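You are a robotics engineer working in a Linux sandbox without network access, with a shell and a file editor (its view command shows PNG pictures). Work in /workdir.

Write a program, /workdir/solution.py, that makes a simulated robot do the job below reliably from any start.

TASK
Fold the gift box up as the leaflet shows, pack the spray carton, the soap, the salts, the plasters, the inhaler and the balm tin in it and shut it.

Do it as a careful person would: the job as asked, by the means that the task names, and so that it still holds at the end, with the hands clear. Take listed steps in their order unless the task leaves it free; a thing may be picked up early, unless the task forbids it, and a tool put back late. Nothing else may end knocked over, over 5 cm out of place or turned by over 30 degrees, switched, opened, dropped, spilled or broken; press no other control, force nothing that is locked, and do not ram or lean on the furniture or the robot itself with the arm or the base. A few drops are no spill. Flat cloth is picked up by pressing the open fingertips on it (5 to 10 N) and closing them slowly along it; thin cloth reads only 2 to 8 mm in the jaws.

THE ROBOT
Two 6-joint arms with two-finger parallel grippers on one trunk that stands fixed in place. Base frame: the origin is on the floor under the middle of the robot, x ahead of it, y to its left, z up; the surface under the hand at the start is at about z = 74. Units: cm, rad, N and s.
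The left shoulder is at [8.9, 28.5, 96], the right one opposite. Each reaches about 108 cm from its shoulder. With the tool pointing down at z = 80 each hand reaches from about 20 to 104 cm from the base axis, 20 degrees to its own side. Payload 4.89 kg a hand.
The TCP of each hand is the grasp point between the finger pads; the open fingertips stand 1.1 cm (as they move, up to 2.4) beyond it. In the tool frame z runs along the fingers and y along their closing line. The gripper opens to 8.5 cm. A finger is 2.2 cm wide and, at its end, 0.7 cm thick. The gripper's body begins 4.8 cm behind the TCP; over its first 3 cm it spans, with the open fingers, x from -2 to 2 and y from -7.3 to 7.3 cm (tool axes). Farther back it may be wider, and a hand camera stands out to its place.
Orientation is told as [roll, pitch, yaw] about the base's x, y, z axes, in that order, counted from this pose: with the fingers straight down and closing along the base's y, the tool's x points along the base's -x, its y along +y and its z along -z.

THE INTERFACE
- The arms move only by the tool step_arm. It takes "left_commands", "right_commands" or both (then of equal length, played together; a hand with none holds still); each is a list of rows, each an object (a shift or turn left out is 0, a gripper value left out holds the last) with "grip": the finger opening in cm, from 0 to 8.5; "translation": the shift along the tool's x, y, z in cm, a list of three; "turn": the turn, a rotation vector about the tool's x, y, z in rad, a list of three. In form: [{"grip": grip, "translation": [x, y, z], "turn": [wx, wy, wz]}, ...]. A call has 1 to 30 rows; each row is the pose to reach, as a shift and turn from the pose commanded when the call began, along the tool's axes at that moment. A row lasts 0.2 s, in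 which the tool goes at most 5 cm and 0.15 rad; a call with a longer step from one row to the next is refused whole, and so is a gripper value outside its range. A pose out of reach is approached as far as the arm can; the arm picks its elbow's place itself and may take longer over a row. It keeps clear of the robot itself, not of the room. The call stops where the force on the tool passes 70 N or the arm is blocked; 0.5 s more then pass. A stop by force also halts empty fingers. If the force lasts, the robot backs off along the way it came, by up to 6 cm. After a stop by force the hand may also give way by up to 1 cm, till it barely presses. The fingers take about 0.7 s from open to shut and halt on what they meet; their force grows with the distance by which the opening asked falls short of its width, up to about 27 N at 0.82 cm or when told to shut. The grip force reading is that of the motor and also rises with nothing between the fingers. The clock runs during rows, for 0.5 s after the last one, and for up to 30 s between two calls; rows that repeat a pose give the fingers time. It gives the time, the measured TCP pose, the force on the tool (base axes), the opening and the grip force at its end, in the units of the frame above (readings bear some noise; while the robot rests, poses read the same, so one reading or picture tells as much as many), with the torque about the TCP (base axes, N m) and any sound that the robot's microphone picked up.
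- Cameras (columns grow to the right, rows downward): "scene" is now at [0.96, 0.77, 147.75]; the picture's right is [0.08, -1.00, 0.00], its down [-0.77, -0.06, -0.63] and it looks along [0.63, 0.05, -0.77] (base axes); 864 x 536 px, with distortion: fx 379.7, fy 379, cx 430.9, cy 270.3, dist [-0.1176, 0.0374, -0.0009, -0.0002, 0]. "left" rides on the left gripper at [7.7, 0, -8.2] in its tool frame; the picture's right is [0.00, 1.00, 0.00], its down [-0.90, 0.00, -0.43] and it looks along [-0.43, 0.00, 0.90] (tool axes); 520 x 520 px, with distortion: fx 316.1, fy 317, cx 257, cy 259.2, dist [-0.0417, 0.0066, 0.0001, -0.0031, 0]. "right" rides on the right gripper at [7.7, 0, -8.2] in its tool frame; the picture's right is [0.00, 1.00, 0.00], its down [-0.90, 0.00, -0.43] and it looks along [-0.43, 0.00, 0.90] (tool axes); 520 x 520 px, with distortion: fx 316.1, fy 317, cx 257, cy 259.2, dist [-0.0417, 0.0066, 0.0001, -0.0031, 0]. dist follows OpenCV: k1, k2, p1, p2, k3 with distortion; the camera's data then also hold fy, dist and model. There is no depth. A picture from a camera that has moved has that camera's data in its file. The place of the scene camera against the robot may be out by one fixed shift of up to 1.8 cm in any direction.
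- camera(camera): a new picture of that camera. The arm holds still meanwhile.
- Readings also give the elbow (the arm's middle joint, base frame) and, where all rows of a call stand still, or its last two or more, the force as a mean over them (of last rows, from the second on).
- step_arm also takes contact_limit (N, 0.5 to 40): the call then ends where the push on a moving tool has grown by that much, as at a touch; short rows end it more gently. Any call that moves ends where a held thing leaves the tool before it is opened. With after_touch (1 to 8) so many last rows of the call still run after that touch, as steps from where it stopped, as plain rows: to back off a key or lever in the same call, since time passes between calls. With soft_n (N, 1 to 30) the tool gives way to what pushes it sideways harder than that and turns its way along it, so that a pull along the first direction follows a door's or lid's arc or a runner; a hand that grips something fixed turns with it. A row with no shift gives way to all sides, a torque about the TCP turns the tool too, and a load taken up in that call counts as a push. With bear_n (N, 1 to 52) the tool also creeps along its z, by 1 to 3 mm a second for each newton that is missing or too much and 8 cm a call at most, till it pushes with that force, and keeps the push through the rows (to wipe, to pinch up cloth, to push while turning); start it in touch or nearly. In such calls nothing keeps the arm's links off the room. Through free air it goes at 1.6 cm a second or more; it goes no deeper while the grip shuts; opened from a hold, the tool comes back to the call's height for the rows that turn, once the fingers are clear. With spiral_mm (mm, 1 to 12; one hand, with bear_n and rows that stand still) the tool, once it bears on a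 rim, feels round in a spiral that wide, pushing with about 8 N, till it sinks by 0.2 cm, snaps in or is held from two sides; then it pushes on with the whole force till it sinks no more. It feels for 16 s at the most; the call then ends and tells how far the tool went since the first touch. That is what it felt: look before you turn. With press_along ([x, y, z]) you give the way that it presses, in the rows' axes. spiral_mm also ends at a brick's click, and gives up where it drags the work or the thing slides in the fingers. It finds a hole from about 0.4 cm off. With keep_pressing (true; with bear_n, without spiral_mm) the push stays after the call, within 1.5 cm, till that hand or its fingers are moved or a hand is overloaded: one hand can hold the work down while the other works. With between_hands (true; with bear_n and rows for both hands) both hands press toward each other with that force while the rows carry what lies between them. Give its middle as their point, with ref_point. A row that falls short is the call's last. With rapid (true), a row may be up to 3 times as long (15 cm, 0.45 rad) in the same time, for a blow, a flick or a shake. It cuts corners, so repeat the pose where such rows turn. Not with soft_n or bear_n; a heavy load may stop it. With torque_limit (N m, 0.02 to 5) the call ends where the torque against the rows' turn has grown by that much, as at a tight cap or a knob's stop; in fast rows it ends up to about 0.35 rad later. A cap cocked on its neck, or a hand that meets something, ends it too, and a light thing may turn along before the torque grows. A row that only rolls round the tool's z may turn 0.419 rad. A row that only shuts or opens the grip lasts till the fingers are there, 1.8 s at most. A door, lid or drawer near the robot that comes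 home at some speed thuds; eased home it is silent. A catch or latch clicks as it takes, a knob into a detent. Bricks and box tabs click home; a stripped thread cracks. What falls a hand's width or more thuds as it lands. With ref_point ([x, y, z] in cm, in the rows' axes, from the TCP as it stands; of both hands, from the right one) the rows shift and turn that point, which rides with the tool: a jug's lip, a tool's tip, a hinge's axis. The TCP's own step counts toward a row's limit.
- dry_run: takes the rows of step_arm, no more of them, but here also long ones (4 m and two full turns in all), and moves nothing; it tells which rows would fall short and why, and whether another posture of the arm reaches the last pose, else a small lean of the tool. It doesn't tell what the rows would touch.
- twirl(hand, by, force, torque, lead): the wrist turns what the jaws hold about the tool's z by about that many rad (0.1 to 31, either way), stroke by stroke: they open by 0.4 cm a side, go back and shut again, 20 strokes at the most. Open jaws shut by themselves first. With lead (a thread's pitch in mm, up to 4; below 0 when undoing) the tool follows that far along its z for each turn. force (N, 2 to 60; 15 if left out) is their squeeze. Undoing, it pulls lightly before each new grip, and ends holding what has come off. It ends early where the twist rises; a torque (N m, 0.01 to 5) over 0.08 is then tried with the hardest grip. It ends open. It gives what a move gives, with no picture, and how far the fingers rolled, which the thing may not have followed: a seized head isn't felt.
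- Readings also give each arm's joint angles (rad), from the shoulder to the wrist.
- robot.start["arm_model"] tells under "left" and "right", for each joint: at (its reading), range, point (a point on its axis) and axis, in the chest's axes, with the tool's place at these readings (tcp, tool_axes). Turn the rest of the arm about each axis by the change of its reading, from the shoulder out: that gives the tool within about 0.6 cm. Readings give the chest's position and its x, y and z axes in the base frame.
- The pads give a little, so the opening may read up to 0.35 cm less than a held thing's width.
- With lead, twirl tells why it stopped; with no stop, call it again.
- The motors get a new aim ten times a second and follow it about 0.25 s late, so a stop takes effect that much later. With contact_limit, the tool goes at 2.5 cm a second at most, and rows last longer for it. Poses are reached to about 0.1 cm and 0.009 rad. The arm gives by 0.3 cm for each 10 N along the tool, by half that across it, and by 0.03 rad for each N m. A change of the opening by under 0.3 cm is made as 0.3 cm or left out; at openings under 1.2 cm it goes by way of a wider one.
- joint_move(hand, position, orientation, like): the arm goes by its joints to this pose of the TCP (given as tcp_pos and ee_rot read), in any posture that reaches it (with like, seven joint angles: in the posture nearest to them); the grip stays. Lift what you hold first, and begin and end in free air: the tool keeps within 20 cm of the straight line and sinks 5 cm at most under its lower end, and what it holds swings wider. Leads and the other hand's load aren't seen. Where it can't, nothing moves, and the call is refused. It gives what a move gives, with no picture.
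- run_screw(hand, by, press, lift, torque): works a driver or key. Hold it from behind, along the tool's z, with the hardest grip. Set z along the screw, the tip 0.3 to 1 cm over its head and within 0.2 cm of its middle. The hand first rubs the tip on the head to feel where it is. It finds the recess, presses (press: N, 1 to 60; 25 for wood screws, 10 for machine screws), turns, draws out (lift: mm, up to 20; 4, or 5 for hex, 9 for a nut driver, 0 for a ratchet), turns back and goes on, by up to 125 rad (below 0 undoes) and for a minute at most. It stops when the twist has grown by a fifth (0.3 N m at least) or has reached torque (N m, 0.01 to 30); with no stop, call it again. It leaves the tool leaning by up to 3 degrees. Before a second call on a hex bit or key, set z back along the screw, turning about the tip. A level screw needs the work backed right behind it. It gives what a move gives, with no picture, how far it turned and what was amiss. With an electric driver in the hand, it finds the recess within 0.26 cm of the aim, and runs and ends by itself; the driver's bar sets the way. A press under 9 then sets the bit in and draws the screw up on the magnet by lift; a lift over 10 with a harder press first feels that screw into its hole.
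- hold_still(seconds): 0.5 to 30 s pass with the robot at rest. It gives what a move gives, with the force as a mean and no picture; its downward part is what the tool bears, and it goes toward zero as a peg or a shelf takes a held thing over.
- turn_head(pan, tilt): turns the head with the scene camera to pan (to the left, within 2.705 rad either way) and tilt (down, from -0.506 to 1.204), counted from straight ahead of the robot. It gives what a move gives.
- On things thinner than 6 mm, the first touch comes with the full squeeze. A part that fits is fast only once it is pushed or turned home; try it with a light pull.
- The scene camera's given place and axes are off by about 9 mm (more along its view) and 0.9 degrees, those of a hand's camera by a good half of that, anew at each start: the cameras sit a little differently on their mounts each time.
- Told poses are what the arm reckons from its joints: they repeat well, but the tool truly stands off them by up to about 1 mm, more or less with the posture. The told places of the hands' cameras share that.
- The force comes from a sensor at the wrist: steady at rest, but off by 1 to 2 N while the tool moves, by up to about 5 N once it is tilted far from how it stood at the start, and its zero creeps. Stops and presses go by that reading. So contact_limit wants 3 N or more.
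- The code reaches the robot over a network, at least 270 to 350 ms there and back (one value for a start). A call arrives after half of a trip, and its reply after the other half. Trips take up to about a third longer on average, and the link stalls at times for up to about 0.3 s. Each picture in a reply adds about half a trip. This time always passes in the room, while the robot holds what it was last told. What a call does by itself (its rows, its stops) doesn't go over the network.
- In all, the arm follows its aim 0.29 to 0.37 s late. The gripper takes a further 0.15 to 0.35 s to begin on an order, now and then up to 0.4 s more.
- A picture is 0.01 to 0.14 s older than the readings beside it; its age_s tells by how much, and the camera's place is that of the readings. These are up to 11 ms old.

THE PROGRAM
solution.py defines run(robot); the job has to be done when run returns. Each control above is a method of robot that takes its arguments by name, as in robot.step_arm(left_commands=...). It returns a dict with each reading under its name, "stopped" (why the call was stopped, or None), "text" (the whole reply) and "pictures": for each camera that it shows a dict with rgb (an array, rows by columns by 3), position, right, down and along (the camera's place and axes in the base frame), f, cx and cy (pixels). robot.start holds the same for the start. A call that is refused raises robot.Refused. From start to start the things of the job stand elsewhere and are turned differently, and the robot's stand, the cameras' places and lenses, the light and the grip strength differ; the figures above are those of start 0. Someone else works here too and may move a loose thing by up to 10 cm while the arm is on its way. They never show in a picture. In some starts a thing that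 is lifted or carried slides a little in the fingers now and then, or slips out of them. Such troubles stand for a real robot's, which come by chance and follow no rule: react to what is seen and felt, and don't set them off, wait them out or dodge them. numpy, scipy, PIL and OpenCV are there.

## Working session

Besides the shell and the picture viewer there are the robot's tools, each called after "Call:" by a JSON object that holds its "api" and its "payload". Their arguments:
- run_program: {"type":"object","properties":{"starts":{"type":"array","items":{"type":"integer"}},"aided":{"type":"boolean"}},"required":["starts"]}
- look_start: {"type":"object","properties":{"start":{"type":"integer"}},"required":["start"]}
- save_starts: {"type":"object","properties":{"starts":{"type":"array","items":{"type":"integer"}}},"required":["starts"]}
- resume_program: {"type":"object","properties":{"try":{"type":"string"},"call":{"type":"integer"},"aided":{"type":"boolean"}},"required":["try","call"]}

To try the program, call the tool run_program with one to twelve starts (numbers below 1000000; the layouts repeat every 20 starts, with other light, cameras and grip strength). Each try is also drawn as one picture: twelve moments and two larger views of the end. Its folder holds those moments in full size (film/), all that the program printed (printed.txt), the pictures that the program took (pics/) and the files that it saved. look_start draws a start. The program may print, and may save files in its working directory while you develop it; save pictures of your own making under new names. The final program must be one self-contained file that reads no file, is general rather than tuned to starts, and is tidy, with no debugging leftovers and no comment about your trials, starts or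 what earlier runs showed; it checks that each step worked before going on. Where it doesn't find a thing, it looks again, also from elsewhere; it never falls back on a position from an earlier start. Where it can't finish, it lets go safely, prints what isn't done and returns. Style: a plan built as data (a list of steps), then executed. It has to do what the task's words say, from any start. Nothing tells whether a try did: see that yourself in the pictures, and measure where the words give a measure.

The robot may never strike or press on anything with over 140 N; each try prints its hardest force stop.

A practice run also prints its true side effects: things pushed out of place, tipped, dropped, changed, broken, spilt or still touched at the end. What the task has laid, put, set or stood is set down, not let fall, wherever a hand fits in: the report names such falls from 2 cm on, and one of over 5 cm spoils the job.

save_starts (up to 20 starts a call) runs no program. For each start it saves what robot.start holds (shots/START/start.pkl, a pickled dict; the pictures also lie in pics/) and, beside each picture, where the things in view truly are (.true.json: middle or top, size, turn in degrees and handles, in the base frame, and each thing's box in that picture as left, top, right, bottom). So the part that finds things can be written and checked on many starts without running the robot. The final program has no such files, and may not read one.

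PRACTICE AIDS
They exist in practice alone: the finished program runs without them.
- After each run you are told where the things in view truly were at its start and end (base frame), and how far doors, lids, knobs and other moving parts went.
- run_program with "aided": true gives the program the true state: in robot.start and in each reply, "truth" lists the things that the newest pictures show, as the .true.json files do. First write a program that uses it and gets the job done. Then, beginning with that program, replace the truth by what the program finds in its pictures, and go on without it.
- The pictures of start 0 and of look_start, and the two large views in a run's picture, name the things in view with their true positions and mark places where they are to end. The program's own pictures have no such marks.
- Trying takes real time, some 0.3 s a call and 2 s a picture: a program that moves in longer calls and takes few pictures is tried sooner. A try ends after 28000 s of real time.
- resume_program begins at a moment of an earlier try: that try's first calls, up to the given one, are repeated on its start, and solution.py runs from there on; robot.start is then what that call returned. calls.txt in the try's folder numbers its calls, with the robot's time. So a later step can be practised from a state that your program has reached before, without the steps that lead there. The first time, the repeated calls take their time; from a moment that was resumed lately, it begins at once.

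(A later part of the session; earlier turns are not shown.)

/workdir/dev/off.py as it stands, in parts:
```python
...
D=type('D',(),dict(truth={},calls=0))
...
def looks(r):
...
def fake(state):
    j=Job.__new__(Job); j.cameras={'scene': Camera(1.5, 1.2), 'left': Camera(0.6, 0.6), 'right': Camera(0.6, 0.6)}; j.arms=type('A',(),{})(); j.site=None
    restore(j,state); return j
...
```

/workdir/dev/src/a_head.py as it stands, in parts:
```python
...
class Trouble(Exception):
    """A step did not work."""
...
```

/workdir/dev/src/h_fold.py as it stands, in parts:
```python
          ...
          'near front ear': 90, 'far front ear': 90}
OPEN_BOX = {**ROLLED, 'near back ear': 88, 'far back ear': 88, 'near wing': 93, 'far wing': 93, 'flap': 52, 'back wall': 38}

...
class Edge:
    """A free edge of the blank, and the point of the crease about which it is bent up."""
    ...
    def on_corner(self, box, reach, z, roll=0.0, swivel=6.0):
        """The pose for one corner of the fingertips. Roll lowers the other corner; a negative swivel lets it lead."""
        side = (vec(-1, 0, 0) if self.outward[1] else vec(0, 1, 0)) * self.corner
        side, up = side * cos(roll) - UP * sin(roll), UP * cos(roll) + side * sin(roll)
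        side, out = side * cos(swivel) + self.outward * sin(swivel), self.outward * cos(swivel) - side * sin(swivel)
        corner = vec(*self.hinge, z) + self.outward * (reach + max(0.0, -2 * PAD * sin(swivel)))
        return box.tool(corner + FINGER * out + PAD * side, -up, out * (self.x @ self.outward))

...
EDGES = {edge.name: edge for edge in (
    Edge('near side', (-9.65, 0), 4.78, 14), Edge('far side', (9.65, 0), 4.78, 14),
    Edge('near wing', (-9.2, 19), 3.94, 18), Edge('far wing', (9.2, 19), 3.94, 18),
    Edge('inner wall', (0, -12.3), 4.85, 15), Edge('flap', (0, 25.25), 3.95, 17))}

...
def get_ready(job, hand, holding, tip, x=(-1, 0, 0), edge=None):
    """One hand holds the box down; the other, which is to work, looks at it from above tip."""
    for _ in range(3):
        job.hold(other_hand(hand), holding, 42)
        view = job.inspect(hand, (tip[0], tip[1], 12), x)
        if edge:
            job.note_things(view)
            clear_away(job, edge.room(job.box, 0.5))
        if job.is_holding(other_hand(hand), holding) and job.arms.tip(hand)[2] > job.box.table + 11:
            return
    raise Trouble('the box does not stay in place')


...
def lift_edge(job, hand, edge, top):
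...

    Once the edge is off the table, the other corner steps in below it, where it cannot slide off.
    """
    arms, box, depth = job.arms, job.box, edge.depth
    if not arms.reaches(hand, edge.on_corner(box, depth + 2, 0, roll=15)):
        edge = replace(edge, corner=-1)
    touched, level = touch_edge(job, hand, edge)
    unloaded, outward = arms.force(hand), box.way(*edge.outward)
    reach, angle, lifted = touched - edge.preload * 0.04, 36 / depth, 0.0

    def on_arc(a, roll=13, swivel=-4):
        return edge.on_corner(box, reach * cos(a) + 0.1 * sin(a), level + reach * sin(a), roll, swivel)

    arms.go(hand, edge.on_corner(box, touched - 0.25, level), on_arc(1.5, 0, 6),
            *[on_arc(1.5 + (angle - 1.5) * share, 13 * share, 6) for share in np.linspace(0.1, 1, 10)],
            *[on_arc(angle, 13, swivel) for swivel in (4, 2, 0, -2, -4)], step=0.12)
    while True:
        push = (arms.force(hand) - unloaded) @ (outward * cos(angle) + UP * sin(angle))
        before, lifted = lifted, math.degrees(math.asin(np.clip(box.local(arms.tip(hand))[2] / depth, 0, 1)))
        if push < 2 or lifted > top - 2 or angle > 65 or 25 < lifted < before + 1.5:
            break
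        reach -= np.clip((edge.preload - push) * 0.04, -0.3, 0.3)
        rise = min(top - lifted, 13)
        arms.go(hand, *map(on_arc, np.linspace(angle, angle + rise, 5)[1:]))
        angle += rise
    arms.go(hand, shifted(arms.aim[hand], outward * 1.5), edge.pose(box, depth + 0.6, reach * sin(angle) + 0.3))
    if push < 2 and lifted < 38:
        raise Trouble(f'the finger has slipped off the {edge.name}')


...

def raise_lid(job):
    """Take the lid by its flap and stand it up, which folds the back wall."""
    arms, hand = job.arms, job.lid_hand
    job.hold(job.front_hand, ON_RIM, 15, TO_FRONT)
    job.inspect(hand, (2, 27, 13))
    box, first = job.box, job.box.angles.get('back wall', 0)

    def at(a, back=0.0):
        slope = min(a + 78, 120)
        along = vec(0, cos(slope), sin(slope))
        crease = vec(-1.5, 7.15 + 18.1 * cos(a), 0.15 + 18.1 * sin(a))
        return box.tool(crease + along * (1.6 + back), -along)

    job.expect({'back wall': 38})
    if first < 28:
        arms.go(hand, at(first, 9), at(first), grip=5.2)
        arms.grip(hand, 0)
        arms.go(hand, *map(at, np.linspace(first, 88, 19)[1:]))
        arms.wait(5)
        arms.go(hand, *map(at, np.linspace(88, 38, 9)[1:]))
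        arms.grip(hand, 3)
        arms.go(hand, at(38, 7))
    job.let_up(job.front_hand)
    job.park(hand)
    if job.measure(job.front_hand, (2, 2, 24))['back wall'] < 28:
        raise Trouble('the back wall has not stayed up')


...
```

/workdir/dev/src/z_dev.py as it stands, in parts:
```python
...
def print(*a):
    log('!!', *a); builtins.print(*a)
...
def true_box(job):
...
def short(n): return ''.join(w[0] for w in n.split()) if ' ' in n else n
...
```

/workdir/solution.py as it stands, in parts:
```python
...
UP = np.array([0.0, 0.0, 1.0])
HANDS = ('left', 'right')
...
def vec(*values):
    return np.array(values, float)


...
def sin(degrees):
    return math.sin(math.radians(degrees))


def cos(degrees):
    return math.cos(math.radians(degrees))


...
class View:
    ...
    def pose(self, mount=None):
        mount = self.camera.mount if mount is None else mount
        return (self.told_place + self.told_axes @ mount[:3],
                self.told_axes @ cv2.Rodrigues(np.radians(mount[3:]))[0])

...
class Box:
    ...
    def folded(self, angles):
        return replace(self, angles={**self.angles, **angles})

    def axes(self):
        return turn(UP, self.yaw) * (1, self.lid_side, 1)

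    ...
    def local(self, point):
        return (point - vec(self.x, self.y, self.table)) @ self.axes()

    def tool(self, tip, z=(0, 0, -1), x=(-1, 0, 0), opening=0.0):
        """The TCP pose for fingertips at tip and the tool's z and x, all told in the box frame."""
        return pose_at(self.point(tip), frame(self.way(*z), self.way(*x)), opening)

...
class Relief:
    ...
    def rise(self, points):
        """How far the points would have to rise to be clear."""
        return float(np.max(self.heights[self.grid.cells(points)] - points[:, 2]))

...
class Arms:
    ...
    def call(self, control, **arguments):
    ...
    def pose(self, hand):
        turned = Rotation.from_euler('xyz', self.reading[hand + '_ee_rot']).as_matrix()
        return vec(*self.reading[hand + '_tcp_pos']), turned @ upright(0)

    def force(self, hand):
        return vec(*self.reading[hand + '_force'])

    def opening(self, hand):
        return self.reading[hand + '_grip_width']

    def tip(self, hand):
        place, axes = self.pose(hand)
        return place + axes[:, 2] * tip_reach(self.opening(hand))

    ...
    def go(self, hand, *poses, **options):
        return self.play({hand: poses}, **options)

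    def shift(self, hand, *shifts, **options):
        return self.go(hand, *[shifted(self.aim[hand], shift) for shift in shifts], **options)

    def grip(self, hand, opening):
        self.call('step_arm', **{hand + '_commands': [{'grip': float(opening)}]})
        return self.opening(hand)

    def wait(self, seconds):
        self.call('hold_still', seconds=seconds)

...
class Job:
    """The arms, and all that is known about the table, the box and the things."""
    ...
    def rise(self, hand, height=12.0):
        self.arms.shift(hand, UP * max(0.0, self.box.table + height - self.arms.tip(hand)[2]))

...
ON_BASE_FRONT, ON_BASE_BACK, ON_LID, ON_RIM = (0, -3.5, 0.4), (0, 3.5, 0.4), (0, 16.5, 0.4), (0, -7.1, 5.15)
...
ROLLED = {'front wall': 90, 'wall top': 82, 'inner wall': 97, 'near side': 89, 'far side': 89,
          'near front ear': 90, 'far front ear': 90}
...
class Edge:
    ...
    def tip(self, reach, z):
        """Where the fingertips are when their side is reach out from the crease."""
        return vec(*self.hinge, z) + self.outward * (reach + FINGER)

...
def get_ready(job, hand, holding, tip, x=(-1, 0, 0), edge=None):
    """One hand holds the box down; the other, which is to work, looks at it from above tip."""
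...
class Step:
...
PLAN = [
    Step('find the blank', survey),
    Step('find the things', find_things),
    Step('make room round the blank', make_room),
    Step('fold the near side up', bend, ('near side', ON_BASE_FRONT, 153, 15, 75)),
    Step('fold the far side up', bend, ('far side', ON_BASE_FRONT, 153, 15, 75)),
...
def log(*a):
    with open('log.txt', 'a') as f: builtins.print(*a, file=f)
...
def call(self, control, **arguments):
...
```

```bash
cd /workdir/dev; ./sm 6 | cut -c1-220; for s in 2 6 11 14 16 17; do echo == $s; grep lift ../runs/056_start$s/log.txt | cut -c1-170; done
```

```text
== 056_start2
  table 73.93 err 0.07 -0.15 0.2  [
  3@34 !! fold the near side up: the finger does not find the edge of the near side 
  11@146 !! raise the front wall: the finger has slipped off the inner wall lift -0/1@4.16,0.35 -0/1@5.15,0.03 -1/0@4.53,0.50 0/0@5.45,0.87
  20@331 placed 348 inhal True 0.20 0.00 [ 0.05 -0.05  0.07] tilt 0
  angles 4 1 86 84 87 87 90 88 84 87 1 -2 50 100 100 53 38 89 89 73 | last 24@397
== 056_start6
  table 74.01 err 0.07 -0.05 -0.1  
  20@284 placed 301 inhal True 0.13 0.02 [-0.03 -0.17 -0.01] tilt 0
  23@333 stop 343 stopped in row 3 (left hand): the held thing left the tool; the commanded pose is now the 
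  23@333 !! pack the spray carton: it has slipped out of the fingers 
  23@333 !! the spray carton is not in the fingers 
  angles 84 85 88 87 88 89 85 85 51 99 100 53 39 89 90 72 | last 24@363
== 056_start11
  table 73.98 err -0.13 -0.19 0.4  
  15@189 dry right hand would fall short: row 1 (row 1: the arm would meet the robot's body; short by 5.8 cm and 0.122 rad; 
  16@209 dry right hand would fall short: row 1 (row 1: the arm would meet the robot's body; short by 4.3 cm and 0.105 rad; 
  20@281 placed 298 inhal True 0.21 0.00 [ 0.01 -0.15  0.02] tilt 0
  angles 86 86 88 89 87 87 86 86 49 105 101 53 38 89 90 86 | last 24@348
== 056_start14
  table 74.02 err 0.04 0.06 -0.2  [
  4@58 !! fold the far side up: the finger has slipped off the far side lift -2/3@4.04,0.27 1/1@4.76,0.11 -1/2@4.16,0.34 -0/0@5.37,0.67
  4@58 !! fold the far side up: the finger has slipped off the far side lift -1/2@4.11,0.27 -1/2@4.82,0.06 0/1@4.19,0.33 -0/0@5.34,0.81
  11@164 !! raise the front wall: the finger has slipped off the inner wall lift -0/-0@4.19,0.29 -0/0@5.30,0.04 0/0@4.66,0.43 0/0@5.47,0.93
  13@225 !! click the tabs home: the tabs have not clicked 
  13@225 !! click the tabs home: the tabs have not clicked 
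  13@225 !! click the tabs home: the tabs have not clicked 
  13@225 !! click the tabs home: the tabs have not clicked 
  13@225 pic 315 LOST 106 44 err 0.03 0.07 0.2 iw 97/63 wt 83/56
  13@225 pic 318 ok 142 50 err 0.11 0.04 0.1 iw 97/63 wt 83/56
  13@225 pic 322 LOST 48 48 err 0.11 0.04 0.1 iw 97/63 wt 83/56 fw 94/52
  13@225 pic 325 ok 51 3 err 0.16 0.12 -0.4 iw 97/63 fw 94/52
  13@225 !! click the tabs home: the tabs have not clicked 
  13@225 !! Not done: click the tabs home; fold the far wing in; fold the near wing in; fold the flap in; raise the back wall and the lid; pack the soap; pack the balm tin; pack t 
  angles 86 -0 -0 -0 0 87 87 87 88 89 86 87 1 -2 49 | last 13@225
== 056_start16
  table 74.00 err 0.20 -0.02 0.1  [
  angles 87 84 89 87 87 88 84 88 50 100 99 52 38 89 90 72 | last 24@359
== 056_start17
  table 74.03 err 0.16 -0.12 -0.2  
  3@36 !! fold the near side up: the finger has slipped off the near side lift 1/2@4.01,0.26 2/1@4.83,0.03 -0/1@4.25,0.31 0/-0@5.37,0.86
  3@36 pic 56 ok 127 2 err 0.15 -0.21 -0.2 ns 9/0 | ns=9
  13@190 !! click the tabs home: the tabs have not clicked 
  13@190 !! click the tabs home: the tabs have not clicked 
  13@190 !! click the tabs home: the tabs have not clicked 
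  13@190 !! click the tabs home: the tabs have not clicked 
  13@190 pic 280 LOST 105 53 err 0.23 -0.15 -0.4 iw 97/63 ffe 90/86 wt 83/55
  13@190 pic 283 ok 133 51 err 0.17 -0.17 -0.3 iw 97/63 ffe 90/86 wt 83/55
  13@190 pic 287 LOST 51 45 err 0.17 -0.17 -0.3 iw 97/63 wt 83/55 fw 91/52
  13@190 pic 290 LOST 44 62 err 0.17 -0.17 -0.3 iw 97/63 fw 91/52 ffe 90/86 nfe 90/86
  13@190 pic 293 LOST 36 43 err 0.08 -0.21 -0.3 iw 97/63 fw 91/52 ffe 90/86 nfe 90/86
  13@190 !! click the tabs home: the box is not where or as it should be 
  13@190 !! Not done: click the tabs home; fold the far wing in; fold the near wing in; fold the flap in; raise the back wall and the lid; pack the soap; pack the balm tin; pack t 
  angles 9 -1 86 85 87 86 86 86 85 88 50 | last 13@190
== 2
   lift 0/-0@3.97,0.29 -0/-0@5.40,-0.00
   lift 0/0@3.98,0.27 -0/-0@5.04,-0.01 10/-2@4.74,0.34 12/-3@4.52,1.18 16/2@4.10,2.16 16/7@3.45,3.12 13/5@3.35,3.25
   lift -0/1@4.03,0.23 2/0@4.68,-0.01 11/-1@4.55,0.36 16/-1@4.36,1.25 16/2@3.98,2.20 15/7@3.41,3.04 15/7@3.30,3.19
   lift -0/1@4.16,0.35 -0/1@5.15,0.03 -1/0@4.53,0.50 0/0@5.45,0.87
   lift -1/0@4.11,0.33 1/1@5.03,0.04 15/0@4.92,0.50 19/3@4.68,1.51 16/4@4.27,2.53 16/9@3.60,3.45
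   lift -1/2@3.26,0.27 1/-1@3.90,0.00 16/-1@3.80,0.48 19/0@3.64,1.22 18/5@3.28,1.99 17/8@2.85,2.59
   lift 0/0@3.18,0.30 2/-1@4.07,0.04 14/-2@3.80,0.22 20/-1@3.54,0.86 23/2@3.29,1.45 24/8@2.91,2.19 23/14@2.41,2.80
   lift 0/0@3.20,0.32 0/-1@4.10,0.02 17/-2@3.91,0.32 19/-2@3.78,1.02 20/3@3.46,1.90 18/8@2.95,2.64
== 6
   lift 1/2@3.92,0.24 -0/1@5.00,-0.05 8/-1@4.67,0.28 13/-2@4.39,1.08 17/2@4.00,2.01 16/7@3.45,2.92 14/7@3.12,3.25
   lift -1/2@4.10,0.25 0/1@4.72,-0.07 13/-0@4.61,0.47 13/-0@4.43,1.37 14/3@4.01,2.35 13/7@3.41,3.20
   lift -0/1@4.15,0.27 1/0@4.89,-0.01 14/0@4.77,0.44 17/1@4.66,1.36 16/4@4.26,2.38 16/7@3.63,3.24 14/9@3.32,3.55
   lift -1/2@3.24,0.24 1/0@3.92,-0.06 16/0@3.82,0.45 19/2@3.66,1.25 18/5@3.34,1.97 16/10@2.85,2.66
   lift 0/1@3.19,0.25 2/-0@4.07,-0.03 15/-1@3.73,0.18 19/-1@3.57,0.75 24/4@3.24,1.44 23/9@2.90,2.14 21/14@2.40,2.71
   lift 0/0@3.25,0.28 0/0@4.03,0.00 19/-0@3.86,0.27 20/-0@3.73,0.98 19/4@3.39,1.84 18/9@2.84,2.62
== 11
   lift 1/0@4.04,0.31 -0/0@4.96,0.05 9/1@4.60,0.37 11/-2@4.38,1.12 16/2@3.98,1.98 17/7@3.38,2.99 14/7@3.16,3.25
   lift -1/2@4.08,0.30 3/1@4.84,0.08 13/-0@4.67,0.44 17/-1@4.53,1.31 17/3@4.09,2.35 16/9@3.48,3.19
   lift -0/1@4.09,0.31 -0/0@4.77,0.06 13/1@4.66,0.35 17/1@4.48,1.40 17/3@4.11,2.23 15/7@3.55,3.13 14/9@3.12,3.56
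   lift -0/1@3.11,0.29 1/0@4.01,-0.00 17/-1@3.93,0.58 19/1@3.74,1.31 19/6@3.44,2.05 17/9@2.96,2.67
   lift -1/-0@3.17,0.32 2/-1@3.94,0.04 13/-0@3.63,0.22 18/-1@3.41,0.79 23/3@3.10,1.44 26/9@2.81,2.06 22/13@2.38,2.66
   lift 1/-0@3.23,0.31 3/-0@4.12,0.06 19/-0@3.97,0.36 20/0@3.79,1.08 22/6@3.43,1.96 19/10@2.95,2.68
== 14
   lift -1/3@4.16,0.26 1/0@5.17,0.00 7/-0@4.80,0.30 14/-2@4.58,1.07 19/3@4.17,2.03 17/7@3.64,2.92 13/7@3.21,3.40
   lift -2/3@4.04,0.27 1/1@4.76,0.11 -1/2@4.16,0.34 -0/0@5.37,0.67
   lift -1/2@4.11,0.27 -1/2@4.82,0.06 0/1@4.19,0.33 -0/0@5.34,0.81
   lift 1/2@4.15,0.27 0/0@4.84,-0.03 13/-1@4.71,0.58 16/0@4.48,1.50 14/3@4.06,2.44 12/6@3.50,3.21
   lift -0/-0@4.19,0.29 -0/0@5.30,0.04 0/0@4.66,0.43 0/0@5.47,0.93
   lift -0/0@4.19,0.29 -0/1@5.21,-0.02 11/0@4.95,0.43 16/2@4.78,1.37 16/4@4.34,2.34 16/8@3.64,3.30 13/7@3.43,3.57
== 16
   lift -0/1@4.01,0.29 2/1@4.92,0.05 9/-0@4.74,0.24 16/-1@4.54,1.02 19/4@4.15,1.99 20/10@3.58,2.93 14/8@3.26,3.27
   lift -0/1@3.95,0.30 3/0@4.65,0.10 12/1@4.50,0.40 18/-0@4.30,1.28 17/3@3.92,2.20 16/7@3.37,3.10 16/9@3.20,3.23
   lift 0/1@4.11,0.32 1/1@4.86,0.08 12/0@4.70,0.31 21/2@4.59,1.17 18/5@4.18,2.16 19/9@3.59,3.09 15/11@3.14,3.55
   lift -1/3@3.25,0.28 0/2@3.84,0.01 19/1@3.74,0.56 19/2@3.56,1.22 16/6@3.23,2.05 18/10@2.83,2.60
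   lift 0/1@3.18,0.32 0/1@4.39,0.05 9/-0@4.07,0.33 16/-0@3.78,0.94 21/4@3.48,1.58 24/12@3.02,2.40 17/11@2.72,2.74
   lift 0/1@3.16,0.31 2/1@3.95,0.01 20/2@3.86,0.43 20/2@3.71,1.17 20/7@3.38,1.99 17/10@2.87,2.65
== 17
   lift 1/2@4.01,0.26 2/1@4.83,0.03 -0/1@4.25,0.31 0/-0@5.37,0.86
   lift 0/0@4.01,0.26 0/-0@5.12,-0.00 5/-2@4.79,0.29 14/-3@4.62,1.08 16/1@4.22,2.03 20/8@3.59,2.96 14/7@3.30,3.34
   lift -1/2@4.07,0.24 0/0@4.75,-0.05 13/-2@4.58,0.54 16/-1@4.40,1.40 14/2@3.94,2.38 12/5@3.33,3.20
   lift 0/0@4.12,0.33 2/-0@4.75,0.03 16/1@4.54,0.36 18/1@4.41,1.18 21/4@4.03,2.13 18/8@3.41,3.15 14/9@3.00,3.55
```

```bash
cd /workdir/dev; for s in 14 17 16 2; do echo == $s; awk '/^12 roll/,/^14 /' ../runs/056_start$s/log.txt | cut -c1-150 | head -12; done; awk '$1>=205 && $1<=232' ../runs/056_start14/calls.txt | tr '\n' ';'
```

```text
== 14
12 roll the inner wall over: call 204 t 561
   pic 206 ok 87 2 err 0.07 0.13 -0.1 
   stop 212 stopped in row 5 (left hand): the held thing left the tool; the commanded pose is now the 
13 click the tabs home: call 225 t 603
   pic 227 ok 60 2 err 0.19 0.26 0.1 wt 82/70 iw 97/109
!! click the tabs home: the tabs have not clicked
   pic 246 ok 144 18 err 0.07 0.07 -0.1 wt 82/70 iw 97/108
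   pic 250 ok 64 5 err 0.05 0.09 0.1 wt 82/70 iw 97/107
!! click the tabs home: the tabs have not clicked
   pic 269 ok 142 14 err 0.13 0.10 -0.0 wt 83/70 iw 97/106
   pic 273 ok 69 4 err 0.05 0.14 0.1 wt 83/70 iw 97/106
!! click the tabs home: the tabs have not clicked
== 17
12 roll the inner wall over: call 170 t 494
   pic 172 ok 87 5 err 0.25 -0.14 -0.5 
   stop 178 stopped in row 5 (left hand): the held thing left the tool; the commanded pose is now the 
13 click the tabs home: call 190 t 536
   pic 192 ok 76 5 err 0.26 -0.10 -0.6 wt 82/70 iw 97/109
!! click the tabs home: the tabs have not clicked
   pic 211 ok 137 14 err 0.14 -0.06 -0.5 wt 82/70 iw 97/107
   pic 215 ok 77 3 err 0.23 -0.05 -0.5 wt 82/70 iw 97/107
!! click the tabs home: the tabs have not clicked
   pic 234 ok 139 15 err 0.15 -0.15 -0.4 wt 83/70 iw 97/106
   pic 238 ok 76 6 err 0.33 -0.10 -0.5 wt 83/70 iw 97/106
!! click the tabs home: the tabs have not clicked
== 16
12 roll the inner wall over: call 135 t 398
   pic 137 ok 95 5 err 0.26 0.12 0.1 
   stop 143 stopped in row 7 (left hand): the held thing left the tool; the commanded pose is now the 
   stop 144 stopped in row 3 (left hand): the held thing left the tool; the commanded pose is now the 
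13 click the tabs home: call 168 t 465
   pic 170 ok 65 7 err 0.28 0.10 0.0 wt 82/76 iw 97/103
   172 heard: click, click
14 fold the far wing in: call 174 t 475
== 2
12 roll the inner wall over: call 185 t 514
   pic 187 ok 107 5 err 0.21 -0.01 -0.0 
   stop 193 stopped in row 5 (right hand): the held thing left the tool; the commanded pose is now the
13 click the tabs home: call 204 t 554
   pic 206 ok 82 6 err 0.19 0.05 -0.3 wt 82/76 iw 97/103
   208 heard: click, click
14 fold the far wing in: call 210 t 565
205 564.8 s step_arm;206 565.2 s camera;207 567.7 s step_arm;208 569.7 s step_arm;209 573.0 s step_arm;210 574.2 s step_arm;211 576.0 s step_arm;212 578.3 s step_arm;213 580.3 s step_arm;214 581.9 s step_arm;215 583.4 s step_arm;216 585.0 s step_arm;217 587.3 s hold_still;218 589.1 s step_arm;219 591.5 s hold_still;220 592.6 s step_arm;221 595.0 s hold_still;222 596.8 s step_arm;223 599.2 s hold_still;224 601.6 s step_arm;225 603.2 s step_arm;226 605.9 s step_arm;227 606.2 s camera;228 608.3 s step_arm;229 610.3 s step_arm;230 612.2 s hold_still;231 613.6 s step_arm;232 615.2 s step_arm;
```

```bash
cd /workdir/dev; cat lk | head -20; for r in ../runs/047_start{9,10,12,13} ../runs/056_start{6,11}; do echo == $r; awk '/^12 roll/,/^14 /' $r/log.txt | cut -c1-110 | head -12; done
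```

```text
#!/usr/bin/env python3
import sys; sys.path.insert(0,'/workdir/dev')
from off import *
# lk run calls|a:b [cols] [scale]
L=looks(sys.argv[1])
if ':' in sys.argv[2]: a,b=map(int,sys.argv[2].split(':')); L=[l for l in L if a<=l['call']<=b]
else: L=[l for l in L if str(l['call']) in sys.argv[2].split(',')]
ims=[]
for l in L:
    im=(255*(l['pic']['rgb']/255.)**0.8).astype(np.uint8)
    if im.shape[1]>520: im=np.ascontiguousarray(im[8:528,172:692])
    cv2.putText(im,'%d %s'%(l['call'],l['camera']),(4,16),0,0.6,(255,255,255),2); ims.append(im)
sheet(ims,int(sys.argv[3]) if len(sys.argv)>3 else 3,'/tmp/a.png',float(sys.argv[4]) if len(sys.argv)>4 else 1); print([l['call'] for l in L])
== ../runs/047_start9
12 roll the inner wall over: call 193 t 508
   pic 195 ok 98 5 err 0.03 0.13 0.1 
   stop 201 stopped in row 5 (left hand): the held thing left the tool; the commanded pose is now the 
   stop 202 stopped in row 5 (left hand): the held thing left the tool; the commanded pose is now the 
   stop 203 stopped in row 4 (left hand): the held thing left the tool; the commanded pose is now the 
13 click the tabs home: call 216 t 553
   pic 218 ok 73 3 err 0.04 0.29 -0.2 wt 82/77 iw 97/102
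   220 heard: click, click
14 fold the far wing in: call 222 t 564
== ../runs/047_start10
12 roll the inner wall over: call 143 t 387
   pic 145 ok 97 10 err 0.23 0.04 -0.1 iw 14/8
   stop 151 stopped in row 6 (left hand): the held thing left the tool; the commanded pose is now the 
13 click the tabs home: call 175 t 446
   pic 177 ok 71 10 err 0.19 0.06 0.1 wt 82/76 iw 97/103
   179 heard: click, click
14 fold the far wing in: call 181 t 456
== ../runs/047_start12
12 roll the inner wall over: call 148 t 407
   pic 150 ok 72 7 err 0.06 0.00 -0.1 
   stop 156 stopped in row 6 (left hand): the held thing left the tool; the commanded pose is now the 
   stop 157 stopped in row 4 (left hand): the held thing left the tool; the commanded pose is now the 
13 click the tabs home: call 169 t 449
   pic 171 ok 45 4 err -0.08 0.01 0.0 wt 82/76 iw 97/103
   173 heard: click, click
14 fold the far wing in: call 175 t 459
== ../runs/047_start13
12 roll the inner wall over: call 220 t 579
   pic 222 ok 110 4 err 0.04 -0.10 0.2 
   stop 228 stopped in row 5 (right hand): the held thing left the tool; the commanded pose is now the
13 click the tabs home: call 239 t 617
   pic 241 ok 89 2 err 0.13 0.07 0.2 wt 82/75 iw 97/104
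   243 heard: click, click
14 fold the far wing in: call 245 t 628
== ../runs/056_start6
12 roll the inner wall over: call 138 t 407
   pic 140 ok 85 22 err 0.26 0.02 0.3 ns 89/85
   stop 146 stopped in row 6 (left hand): the held thing left the tool; the commanded pose is now the 
13 click the tabs home: call 160 t 452
   pic 162 ok 80 7 err 0.28 0.19 -0.2 wt 82/77 iw 97/102
   164 heard: click, click
14 fold the far wing in: call 166 t 462
== ../runs/056_start11
12 roll the inner wall over: call 138 t 403
   pic 140 ok 100 6 err -0.11 -0.09 0.6 
   stop 146 stopped in row 5 (left hand): the held thing left the tool; the commanded pose is now the 
13 click the tabs home: call 157 t 441
   pic 159 ok 78 9 err -0.10 0.01 -0.1 wt 82/76 iw 97/103
   161 heard: click, click
14 fold the far wing in: call 163 t 452
```

```bash
cd /workdir/dev; cat > t_roll.py <<'E'
from off import *
import sys
for r,cs in (('056_start14',(206,227,250,273,296)),('056_start17',(172,192,215)),('056_start16',(137,170,176)),('056_start2',(187,206,212)),('056_start6',(140,162)),('056_start11',(140,159))):
    for l in looks(r):
        if l['call'] in cs:
            D.truth=l['truth']; j=fake(l['state']); t=true_box(j)
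            print(r,l['call'],' '.join('%s %.1f'%(short(n),a) for n,a in sorted(t.angles.items()) if n not in('lid','flap','back wall') and 'wing' not in n and 'back' not in n))
E
python3 t_roll.py; ./lk 056_start14 206,227,250 3 1
```

```text
056_start14 206 fs 86.6 fw 51.3 iw 12.8 ns 87.4 wt 4.9
056_start14 227 fs 88.7 fw 89.8 iw 108.7 ns 89.4 wt 69.6
056_start14 250 fs 88.5 fw 89.7 iw 107.3 ns 89.2 wt 69.9
056_start14 273 fs 88.3 fw 89.6 iw 106.2 ns 89.0 wt 70.0
056_start14 296 fs 88.3 fw 89.5 iw 105.3 ns 88.9 wt 70.0
056_start17 172 fs 84.5 fw 50.8 iw 13.9 ns 85.9 wt 5.2
056_start17 192 fs 88.3 fw 89.8 iw 108.7 ns 89.1 wt 69.6
056_start17 215 fs 88.3 fw 89.7 iw 107.2 ns 88.8 wt 69.9
056_start16 137 fs 84.6 fw 51.2 iw 14.0 ns 86.6 wt 3.7
056_start16 170 fs 88.6 fw 89.6 iw 102.6 ns 88.7 wt 76.3
056_start2 187 fs 84.2 fw 51.3 iw 12.9 ns 86.0 wt 6.2
056_start2 206 fs 88.5 fw 89.6 iw 103.2 ns 88.5 wt 75.7
056_start6 140 fs 85.2 fw 51.3 iw 12.4 ns 85.2 wt 5.6
056_start6 162 fs 88.6 fw 89.5 iw 101.6 ns 88.6 wt 77.4
056_start11 140 fs 85.6 fw 51.1 iw 13.4 ns 85.2 wt 4.0
056_start11 159 fs 88.7 fw 89.6 iw 102.8 ns 88.5 wt 76.1
[206, 227, 250]
```

View /tmp/a.png

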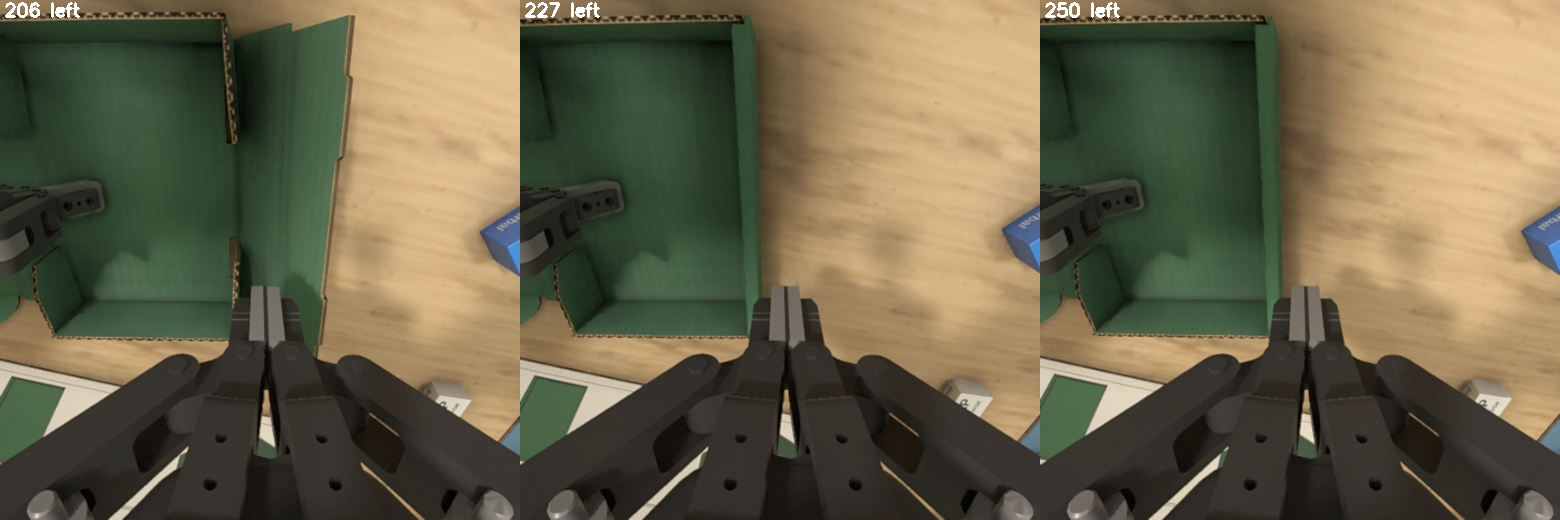

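```bash
cd /workdir/dev; ./mk dev from=056_start14:12 stop=13; cat >> ../solution.py <<'E'

def roll_inner_wall(job):
    arms, hand = job.arms, job.front_hand
    get_ready(job, hand, ON_BASE_BACK, (2, -9))
    box = job.box
    def st(tag):
        arms.call('camera', camera=hand); a = true_box(job).angles
        log('  ', tag, 'w %.2f' % arms.opening(hand), 'F', arms.force(hand) @ box.axes(), 'tip', box.local(arms.tip(hand))[1:], 'fw %.1f wt %.1f iw %.1f' % tuple(a.get(n, np.nan) for n in ('front wall', 'wall top', 'inner wall')))
    def at(inward, z, opening):
        return box.tool((0, -7.15 + inward - opening / 2, z), opening=opening)
    def on_inner_wall(a):
        along, behind = vec(sin(a), cos(a)), vec(-cos(a), sin(a))
        finger = np.array([(-0.35, 0), (0.35, 0), (0.95, 0.55)])
        contact = vec(-0.35, 4.98) + 4.1 * along + 0.15 * behind
        return at(*(contact - behind * min(finger @ behind)), 4.5)
    arms.go(hand, at(-9, 12, 4.5), at(-9, 7, 4.5), grip=4.5)
    arms.go(hand, *[at(-10 * cos(a) - 0.15 * sin(a) - 1.3, 10 * sin(a) - 1.2, 4.5) for a in range(54, 91, 9)])
    arms.go(hand, *map(on_inner_wall, np.linspace(0, 100, 13)[1:]))
    arms.go(hand, at(3.4, 4.3, 4.5))
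    arms.grip(hand, 3.0)
    arms.go(hand, at(2.8, 4.3, 3), at(2.8, 1.7, 3), step=0.4)
    arms.clicks = 0
    st('down')
    arms.go(hand, at(2.3, 1.7, 3), step=0.2)
    arms.grip(hand, 1.9); st('1.9')
    arms.grip(hand, 0); st('0')
    for _ in range(4):
        arms.wait(1); st('wait')
        if arms.opening(hand) > 1.35:
            arms.shift(hand, UP * 0.2)
    arms.wait(1); st('wait')
    for _ in range(6):
        arms.shift(hand, -UP * 0.2); st('push')
    arms.grip(hand, 3.0); st('open')
    job.rise(hand)
    job.box = box.folded(ROLLED)
PLAN[12] = Step('roll', roll_inner_wall)
PLAN[13] = Step('click', click_tabs, tries=1)
E
```

```text
056_start14 call 204
```

Call:
{"api": "resume_program", "payload": {"try": "056_start14", "call": 204, "aided": true}}

```text
start 14: the program ran to its end; ended at 629 s after 49 calls; force stops 0; side effects: gift box is still touched; picture: runs/057_start14/film.png
truly, at the start (base frame, cm): gift box middle [47.4, -7.6, 74.1], turned -169.0 degrees; spray carton middle [42.0, 22.5, 75.6], turned -38.0 degrees; gift box inside top [47.4, -7.7, 74.3], turned -169.0 degrees; soap middle [62.7, 23.9, 75.0], turned -180.0 degrees; salts middle [62.2, -43.6, 75.1], turned -131.0 degrees; plasters middle [69.7, -37.3, 74.8], turned -59.0 degrees; inhaler middle [37.2, -39.6, 75.1], turned -100.0 degrees; balm tin middle [39.5, 30.9, 74.9], turned 22.0 degrees; gift box left front ear middle [57.2, 4.4, 74.1], turned to -0.0 degrees (shut 90.0, open 0.0); gift box inner wall middle [44.4, 7.1, 74.1], turned to -0.0 degrees (shut 90.0, open 0.0); gift box wall top middle [44.9, 4.5, 74.1], turned to -0.0 degrees (shut 90.0, open 0.0); gift box front wall middle [45.5, 1.8, 74.1], turned to -0.0 degrees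 (shut 90.0, open 0.0); gift box lid middle [51.1, -25.8, 74.1], turned to -0.0 degrees (shut 90.0, open 0.0); gift box left side middle [59.2, -5.2, 74.1], turned to 0.0 degrees (shut 90.0, open 0.0); gift box lid flap middle [52.8, -34.3, 74.1], turned to 0.0 degrees (shut 90.0, open 0.0); gift box left lid wing middle [61.9, -23.9, 74.1], turned to 0.0 degrees (shut 90.0, open 0.0)
truly, at the end (base frame, cm): gift box middle [47.0, -7.9, 74.1], turned -168.0 degrees; spray carton middle [42.0, 22.5, 75.6], turned -38.0 degrees; gift box inside top [47.0, -8.1, 74.3], turned -168.0 degrees; soap middle [62.7, 23.9, 75.0], turned -180.0 degrees; inhaler middle [37.2, -39.6, 75.1], turned -100.0 degrees; balm tin middle [39.5, 30.9, 74.9], turned 22.0 degrees; gift box back wall middle [49.0, -17.3, 74.1], turned to 0.3 degrees (shut 90.0, open 0.0); gift box left back ear middle [55.3, -13.3, 76.6], turned to 86.3 degrees (shut 90.0, open 0.0); gift box right back ear middle [41.6, -16.3, 76.6], turned to 85.5 degrees (shut 90.0, open 0.0); gift box wall top middle [45.5, -1.2, 79.0], turned to 81.1 degrees (shut 90.0, open 0.0); gift box left side middle [56.4, -5.9, 76.6], turned to 88.8 degrees (shut 90.0, open 0.0); gift box right side middle [37.5, -10.0, 76.6], turned to 89.5 degrees (shut 90.0, open 0.0); gift box inner wall middle [45.6, -1.6, 76.7], turned to 97.9 degrees (shut 90.0, open 0.0); gift box front wall middle [45.4, -0.9, 76.6], turned to 89.5 degrees (shut 90.0, open 0.0); gift box right front ear middle [38.9, -2.7, 76.6], turned to 89.6 degrees (shut 90.0, open 0.0); gift box lid middle [50.9, -26.1, 74.2], turned to -0.3 degrees (shut 90.0, open 0.0)
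truly, parts that move: gift box left front ear turns from 90 (shut) to 0 (open) degrees: -0 at the start, -24.4 to 146.5 on the way, 90.2 at the end; gift box inner wall turns from 90 (shut) to 0 (open) degrees: -0 at the start, -0.1 to 110.6 on the way, 97.9 at the end; gift box wall top turns from 90 (shut) to 0 (open) degrees: -0 at the start, -0 to 98.2 on the way, 81.1 at the end; gift box front wall turns from 90 (shut) to 0 (open) degrees: -0 at the start, -0.1 to 90.6 on the way, 89.5 at the end; gift box lid turns from 90 (shut) to 0 (open) degrees: -0 at the start, -0.3 to -0 on the way, -0.3 at the end; gift box left side turns from 90 (shut) to 0 (open) degrees: 0 at the start, 0 to 144.8 on the way, 88.8 at the end; gift box lid flap turns from 90 (shut) to 0 (open) degrees: 0 at the start, 0 to 0.1 on the way, 0.1 at the end; gift box left lid wing turns from 90 (shut) to 0 (open) degrees: 0 at the start, 0 to 0.1 on the way, 0.1 at the end
```

```bash
cd /workdir/dev; cat ../runs/057*/log.txt | cut -c1-150
```

```text
12 roll: call 204 t 561
   pic 206 ok 88 2 err 0.06 0.10 -0.1 
   stop 212 stopped in row 1 (left hand): the held thing left the tool; the commanded pose is now the 
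   down w 3.08 F [ 0.03 -0.61  6.4 ] tip [-5.82  1.93] fw 90.5 wt 98.2 iw 45.4
   1.9 w 2.24 F [1.51 0.12 2.1 ] tip [-6.31  1.64] fw 89.0 wt 96.9 iw 61.6
   0 w 2.00 F [ 1.33 -4.83  4.6 ] tip [-6.42  1.69] fw 88.7 wt 89.7 iw 72.3
   wait w 1.88 F [-1.37 -7.04  6.3 ] tip [-6.46  1.68] fw 89.0 wt 84.0 iw 80.5
   wait w 1.76 F [ 0.6  -7.13  1.5 ] tip [-6.49  1.69] fw 89.4 wt 79.7 iw 86.6
   wait w 1.52 F [ 1.63 -8.14 -2.  ] tip [-6.6   1.72] fw 90.0 wt 73.1 iw 97.1
   wait w 0.92 F [  3.66 -10.47  -8.1 ] tip [-6.81  1.73] fw 90.4 wt 69.7 iw 110.4
   wait w 0.92 F [  1.37 -13.2   -0.2 ] tip [-6.79  1.73] fw 90.4 wt 69.8 iw 110.3
   push w 0.92 F [  1.45 -11.14  -1.  ] tip [-6.78  1.73] fw 90.4 wt 69.9 iw 110.2
   push w 0.92 F [  1.92 -12.88   6.2 ] tip [-6.77  1.73] fw 90.4 wt 69.9 iw 110.2
   push w 0.92 F [  0.58 -12.35   7.4 ] tip [-6.76  1.73] fw 90.4 wt 70.0 iw 110.1
   push w 0.92 F [ -0.37 -13.67  12.5 ] tip [-6.77  1.73] fw 90.4 wt 70.2 iw 109.9
   push w 0.92 F [ -0.96 -16.15  21.1 ] tip [-6.75  1.72] fw 90.4 wt 70.4 iw 109.7
   push w 0.92 F [ -2.02 -16.48  24.2 ] tip [-6.74  1.72] fw 90.4 wt 70.6 iw 109.5
   open w 3.00 F [-0.03  0.61 -0.1 ] tip [-6.75  1.8 ] fw 89.6 wt 74.6 iw 104.2
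13 click: call 247 t 618
   pic 249 ok 57 2 err 0.24 0.20 0.0 wt 82/75 iw 97/104
   251 heard: click, click
```

```bash
cd /workdir/dev; ./mk dev from=056_start14:12; cat >> ../solution.py <<'E'

def run(robot):
    job = Job(robot); arms, hand, box = job.arms, job.front_hand, job.box
    arms.aim = {h: arms.pose(h) for h in HANDS}
    def st(tag):
        arms.call('camera', camera=hand); a = true_box(job).angles
        log('  ', tag, 'w %.2f' % arms.opening(hand), 'F', arms.force(hand) @ box.axes(), 'tip', box.local(arms.tip(hand))[1:], 'fw %.1f wt %.1f iw %.1f' % tuple(a.get(n, np.nan) for n in ('front wall', 'wall top', 'inner wall')))
    log('start w', arms.opening(hand))
    st('now')
    arms.wait(2); st('wait')
    arms.grip(hand, 3.0); st('open')
    for k in range(3):
        arms.grip(hand, 0); arms.wait(1); st('shut')
        arms.grip(hand, 3.0); st('open')
E
```

```text
056_start14 call 204
```

Call:
{"api": "resume_program", "payload": {"try": "056_start14", "call": 223, "aided": true}}

```text
start 14: the program ran to its end; ended at 626 s after 20 calls; force stops 0; side effects: gift box is still touched; picture: runs/058_start14/film.png
truly, at the start (base frame, cm): gift box middle [47.4, -7.6, 74.1], turned -169.0 degrees; spray carton middle [42.0, 22.5, 75.6], turned -38.0 degrees; gift box inside top [47.4, -7.7, 74.3], turned -169.0 degrees; soap middle [62.7, 23.9, 75.0], turned -180.0 degrees; salts middle [62.2, -43.6, 75.1], turned -131.0 degrees; plasters middle [69.7, -37.3, 74.8], turned -59.0 degrees; inhaler middle [37.2, -39.6, 75.1], turned -100.0 degrees; balm tin middle [39.5, 30.9, 74.9], turned 22.0 degrees; gift box left front ear middle [57.2, 4.4, 74.1], turned to -0.0 degrees (shut 90.0, open 0.0); gift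 box inner wall middle [44.4, 7.1, 74.1], turned to -0.0 degrees (shut 90.0, open 0.0); gift box wall top middle [44.9, 4.5, 74.1], turned to -0.0 degrees (shut 90.0, open 0.0); gift box front wall middle [45.5, 1.8, 74.1], turned to -0.0 degrees (shut 90.0, open 0.0); gift box lid middle [51.1, -25.8, 74.1], turned to -0.0 degrees (shut 90.0, open 0.0); gift box left side middle [59.2, -5.2, 74.1], turned to 0.0 degrees (shut 90.0, open 0.0); gift box lid flap middle [52.8, -34.3, 74.1], turned to 0.0 degrees (shut 90.0, open 0.0); gift box left lid wing middle [61.9, -23.9, 74.1], turned to 0.0 degrees (shut 90.0, open 0.0)
truly, at the end (base frame, cm): gift box middle [46.9, -7.9, 74.1], turned -168.0 degrees; spray carton middle [42.0, 22.5, 75.6], turned -38.0 degrees; gift box inside top [47.0, -8.1, 74.3], turned -168.0 degrees; soap middle [62.7, 23.9, 75.0], turned -180.0 degrees; inhaler middle [37.2, -39.6, 75.1], turned -100.0 degrees; balm tin middle [39.5, 30.9, 74.9], turned 22.0 degrees; gift box wall top middle [45.5, -1.2, 79.0], turned to 76.8 degrees (shut 90.0, open 0.0); gift box inner wall middle [45.6, -1.6, 76.7], turned to 102.1 degrees (shut 90.0, open 0.0); gift box front wall middle [45.4, -0.9, 76.6], turned to 89.6 degrees (shut 90.0, open 0.0); gift box back wall middle [49.0, -17.3, 74.1], turned to 0.3 degrees (shut 90.0, open 0.0); gift box right front ear middle [38.9, -2.7, 76.6], turned to 89.6 degrees (shut 90.0, open 0.0); gift box left back ear middle [55.3, -13.3, 76.6], turned to 86.3 degrees (shut 90.0, open 0.0); gift box right back ear middle [41.6, -16.3, 76.6], turned to 85.5 degrees (shut 90.0, open 0.0); gift box left side middle [56.4, -5.8, 76.6], turned to 88.6 degrees (shut 90.0, open 0.0); gift box right side middle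 [37.5, -10.0, 76.6], turned to 89.0 degrees (shut 90.0, open 0.0); gift box lid middle [50.9, -26.1, 74.2], turned to -0.3 degrees (shut 90.0, open 0.0)
truly, parts that move: gift box left front ear turns from 90 (shut) to 0 (open) degrees: -0 at the start, -0 to 93.4 on the way, 89.6 at the end; gift box inner wall turns from 90 (shut) to 0 (open) degrees: -0 at the start, -0 to 110.9 on the way, 102.1 at the end; gift box wall top turns from 90 (shut) to 0 (open) degrees: -0 at the start, -0 to 98.3 on the way, 76.8 at the end; gift box front wall turns from 90 (shut) to 0 (open) degrees: -0 at the start, -0 to 90.6 on the way, 89.6 at the end; gift box lid turns from 90 (shut) to 0 (open) degrees: -0 at the start, -0.3 to -0 on the way, -0.3 at the end; gift box left side turns from 90 (shut) to 0 (open) degrees: 0 at the start, 0 to 90.3 on the way, 88.6 at the end; gift box lid flap turns from 90 (shut) to 0 (open) degrees: 0 at the start, 0 to 0 on the way, 0 at the end; gift box left lid wing turns from 90 (shut) to 0 (open) degrees: 0 at the start, 0 to 0 on the way, 0 at the end
```

```bash
cd /workdir/dev; cat $(ls -d ../runs/* | tail -1)/log.txt | cut -c1-150
```

```text
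start w 0.92
   now w 0.92 F [  0.9  -12.48  -5.6 ] tip [-6.78  1.86] fw 90.4 wt 69.3 iw 110.8
   wait w 0.92 F [  0.48 -11.96  -3.7 ] tip [-6.75  1.86] fw 90.4 wt 69.4 iw 110.7
   open w 3.00 F [-0.2  -0.04 -0.4 ] tip [-6.77  2.03] fw 89.8 wt 69.6 iw 108.9
   shut w 0.92 F [ 0.6  -1.41  2.1 ] tip [-6.77  1.83] fw 90.1 wt 71.1 iw 109.1
   open w 3.00 F [-0.2   0.47  0.  ] tip [-6.7   1.98] fw 89.7 wt 74.0 iw 104.8
   shut w 0.92 F [-0.5  -2.46  0.1 ] tip [-6.8   1.87] fw 90.3 wt 75.8 iw 104.5
   open w 3.00 F [-0.54  0.6   0.  ] tip [-6.78  1.97] fw 89.6 wt 76.2 iw 102.7
   shut w 0.92 F [-1.4  -1.11 -0.3 ] tip [-6.81  1.87] fw 90.1 wt 76.4 iw 103.9
   open w 3.00 F [-0.28  0.35  0.1 ] tip [-6.79  1.98] fw 89.6 wt 76.8 iw 102.1
```

```bash
cd /workdir/dev; python3 - <<'E'
def sub(f,a,b):
    s=open('src/'+f).read(); assert s.count(a)==1,(f,a,s.count(a)); open('src/'+f,'w').write(s.replace(a,b))
s=open('src/h_fold.py').read()
a=s.index('def roll_inner_wall'); b=s.index('def raise_lid')
s=s[:a]+'''def astride(box, inward, z, opening):
    """The pose with one finger outside the front wall, and the other one inward of its crease."""
    return box.tool((0, -7.15 + inward - opening / 2, z), opening=opening)


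def squeeze_wall(job, z):
    """Squeeze the inner wall against the front wall, easing its tabs over the base; tells whether it closes."""
    arms, hand = job.arms, job.front_hand
    arms.go(hand, astride(job.box, 2.3, z, 3), step=0.2)
    arms.grip(hand, 1.9)
    arms.grip(hand, 0)
    for _ in range(6):
        arms.wait(1.5)
        if arms.opening(hand) < 1.1:
            break
        if arms.force(hand)[2] > -8:
            arms.shift(hand, UP * 0.2)
    closed = arms.opening(hand) < 1.1
    for _ in range(2 if closed else 0):
        arms.grip(hand, 1.4)
        arms.shift(hand, -UP * 0.2)
        arms.grip(hand, 0)
        arms.wait(1)
    arms.grip(hand, 3.0)
    return closed


def roll_inner_wall(job):
    """With one finger outside the front wall and one inside, roll the inner wall over and squeeze it home."""
    arms, hand = job.arms, job.front_hand
    get_ready(job, hand, ON_BASE_BACK, (2, -9))
    box = job.box

    def on_front_wall(a):
        return astride(box, -10 * cos(a) - 0.15 * sin(a) - 1.3, 10 * sin(a) - 1.2, 4.5)

    def on_inner_wall(a):
        along, behind = vec(sin(a), cos(a)), vec(-cos(a), sin(a))
        finger = np.array([(-0.35, 0), (0.35, 0), (0.95, 0.55)])
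        contact = vec(-0.35, 4.98) + 4.1 * along + 0.15 * behind
        return astride(box, *(contact - behind * min(finger @ behind)), 4.5)

    if box.angles['wall top'] < 30:
        arms.go(hand, astride(box, -9, 12, 4.5), astride(box, -9, 7, 4.5), grip=4.5)
        arms.go(hand, *map(on_front_wall, range(54, 91, 9)))
        arms.go(hand, *map(on_inner_wall, np.linspace(0, 100, 13)[1:]))
    else:
        arms.go(hand, astride(box, 3, 12, 7), astride(box, 3, 3.3, 7), grip=7)
        arms.go(hand, astride(box, 6.6, 3.6, 7), step=0.8)
        arms.go(hand, astride(box, 4.2, 4.3, 4.5), step=0.3, grip=4.5)
    job.box = box.folded(SPRUNG)
    arms.go(hand, astride(box, 3.4, 4.3, 4.5))
    arms.grip(hand, 3.0)
    arms.go(hand, astride(box, 2.8, 4.3, 3), astride(box, 2.8, 1.7, 3), step=0.4)
    arms.clicks = 0
    if not any(squeeze_wall(job, z) for z in (1.7, 1.2, 0.7)):
        raise Trouble('the inner wall does not close against the front wall')
    job.rise(hand)
    job.box = box.folded(ROLLED)


def click_tabs(job):
    """Press the wall's top until the two tabs are heard to click into the base."""
    arms, hand = job.arms, job.front_hand
    get_ready(job, hand, ON_BASE_BACK, (2, -9))
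    box = job.box
    for u in (0, 5, -5):
        arms.go(hand, box.tool((u, -6.8, 8)), box.tool((u, -6.8, 5.8)))
        arms.go(hand, box.tool((u, -6.8, 4.6)), step=0.3)
        arms.wait(1)
        job.rise(hand)
        if arms.clicks >= 2:
            return
    job.box = box.folded(SPRUNG)
    roll_inner_wall(job)
    raise Trouble('the tabs have not clicked')


'''+s[b:]
open('src/h_fold.py','w').write(s)
sub('h_fold.py','''OPEN_BOX =''','''SPRUNG = {'front wall': 52, 'wall top': 55, 'inner wall': 63}
OPEN_BOX =''')
sub('h_fold.py','''    reach, angle, lifted = touched - edge.preload * 0.04, 36 / depth, 0.0

''','''    reach, angle, lifted = touched - 0.5, 36 / depth, 0.0

    def push(a):
        return (arms.force(hand) - unloaded) @ (outward * cos(a) + UP * sin(a))

''')
sub('h_fold.py','''    arms.go(hand, edge.on_corner(box, touched - 0.25, level), on_arc(1.5, 0, 6),
            *[on_arc(1.5 + (angle - 1.5) * share, 13 * share, 6) for share in np.linspace(0.1, 1, 10)],
''','''    for _ in range(3):
        arms.go(hand, *[on_arc(0, 0, 6)] * 2, step=0.15)
        if push(0) > edge.preload - 2:
            break
        reach -= np.clip((edge.preload - push(0)) * 0.035, 0, 0.3)
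    arms.go(hand, *[on_arc(1.5 + (angle - 1.5) * share, 13 * share, 6) for share in np.linspace(0, 1, 11)],
''')
sub('h_fold.py','''        push = (arms.force(hand) - unloaded) @ (outward * cos(angle) + UP * sin(angle))
''','''        holding = push(angle) > 2
''')
sub('h_fold.py','if push < 2 or lifted > top','if not holding or lifted > top')
sub('h_fold.py','reach -= np.clip((edge.preload - push) * 0.04, -0.3, 0.3)','reach -= np.clip((edge.preload - push(angle)) * 0.04, -0.3, 0.3)')
sub('h_fold.py','if push < 2 and lifted < 38','if not holding and lifted < 38')
sub('h_fold.py',"4.78, 14), Edge('far side', (9.65, 0), 4.78, 14)","4.78, 17), Edge('far side', (9.65, 0), 4.78, 17)")
sub('h_fold.py',"4.85, 15), Edge('flap', (0, 25.25), 3.95, 17)","4.85, 18), Edge('flap', (0, 25.25), 3.95, 18)")
E
./mk dev from=056_start14:12 stop=13
```

```text
056_start14 call 204
```

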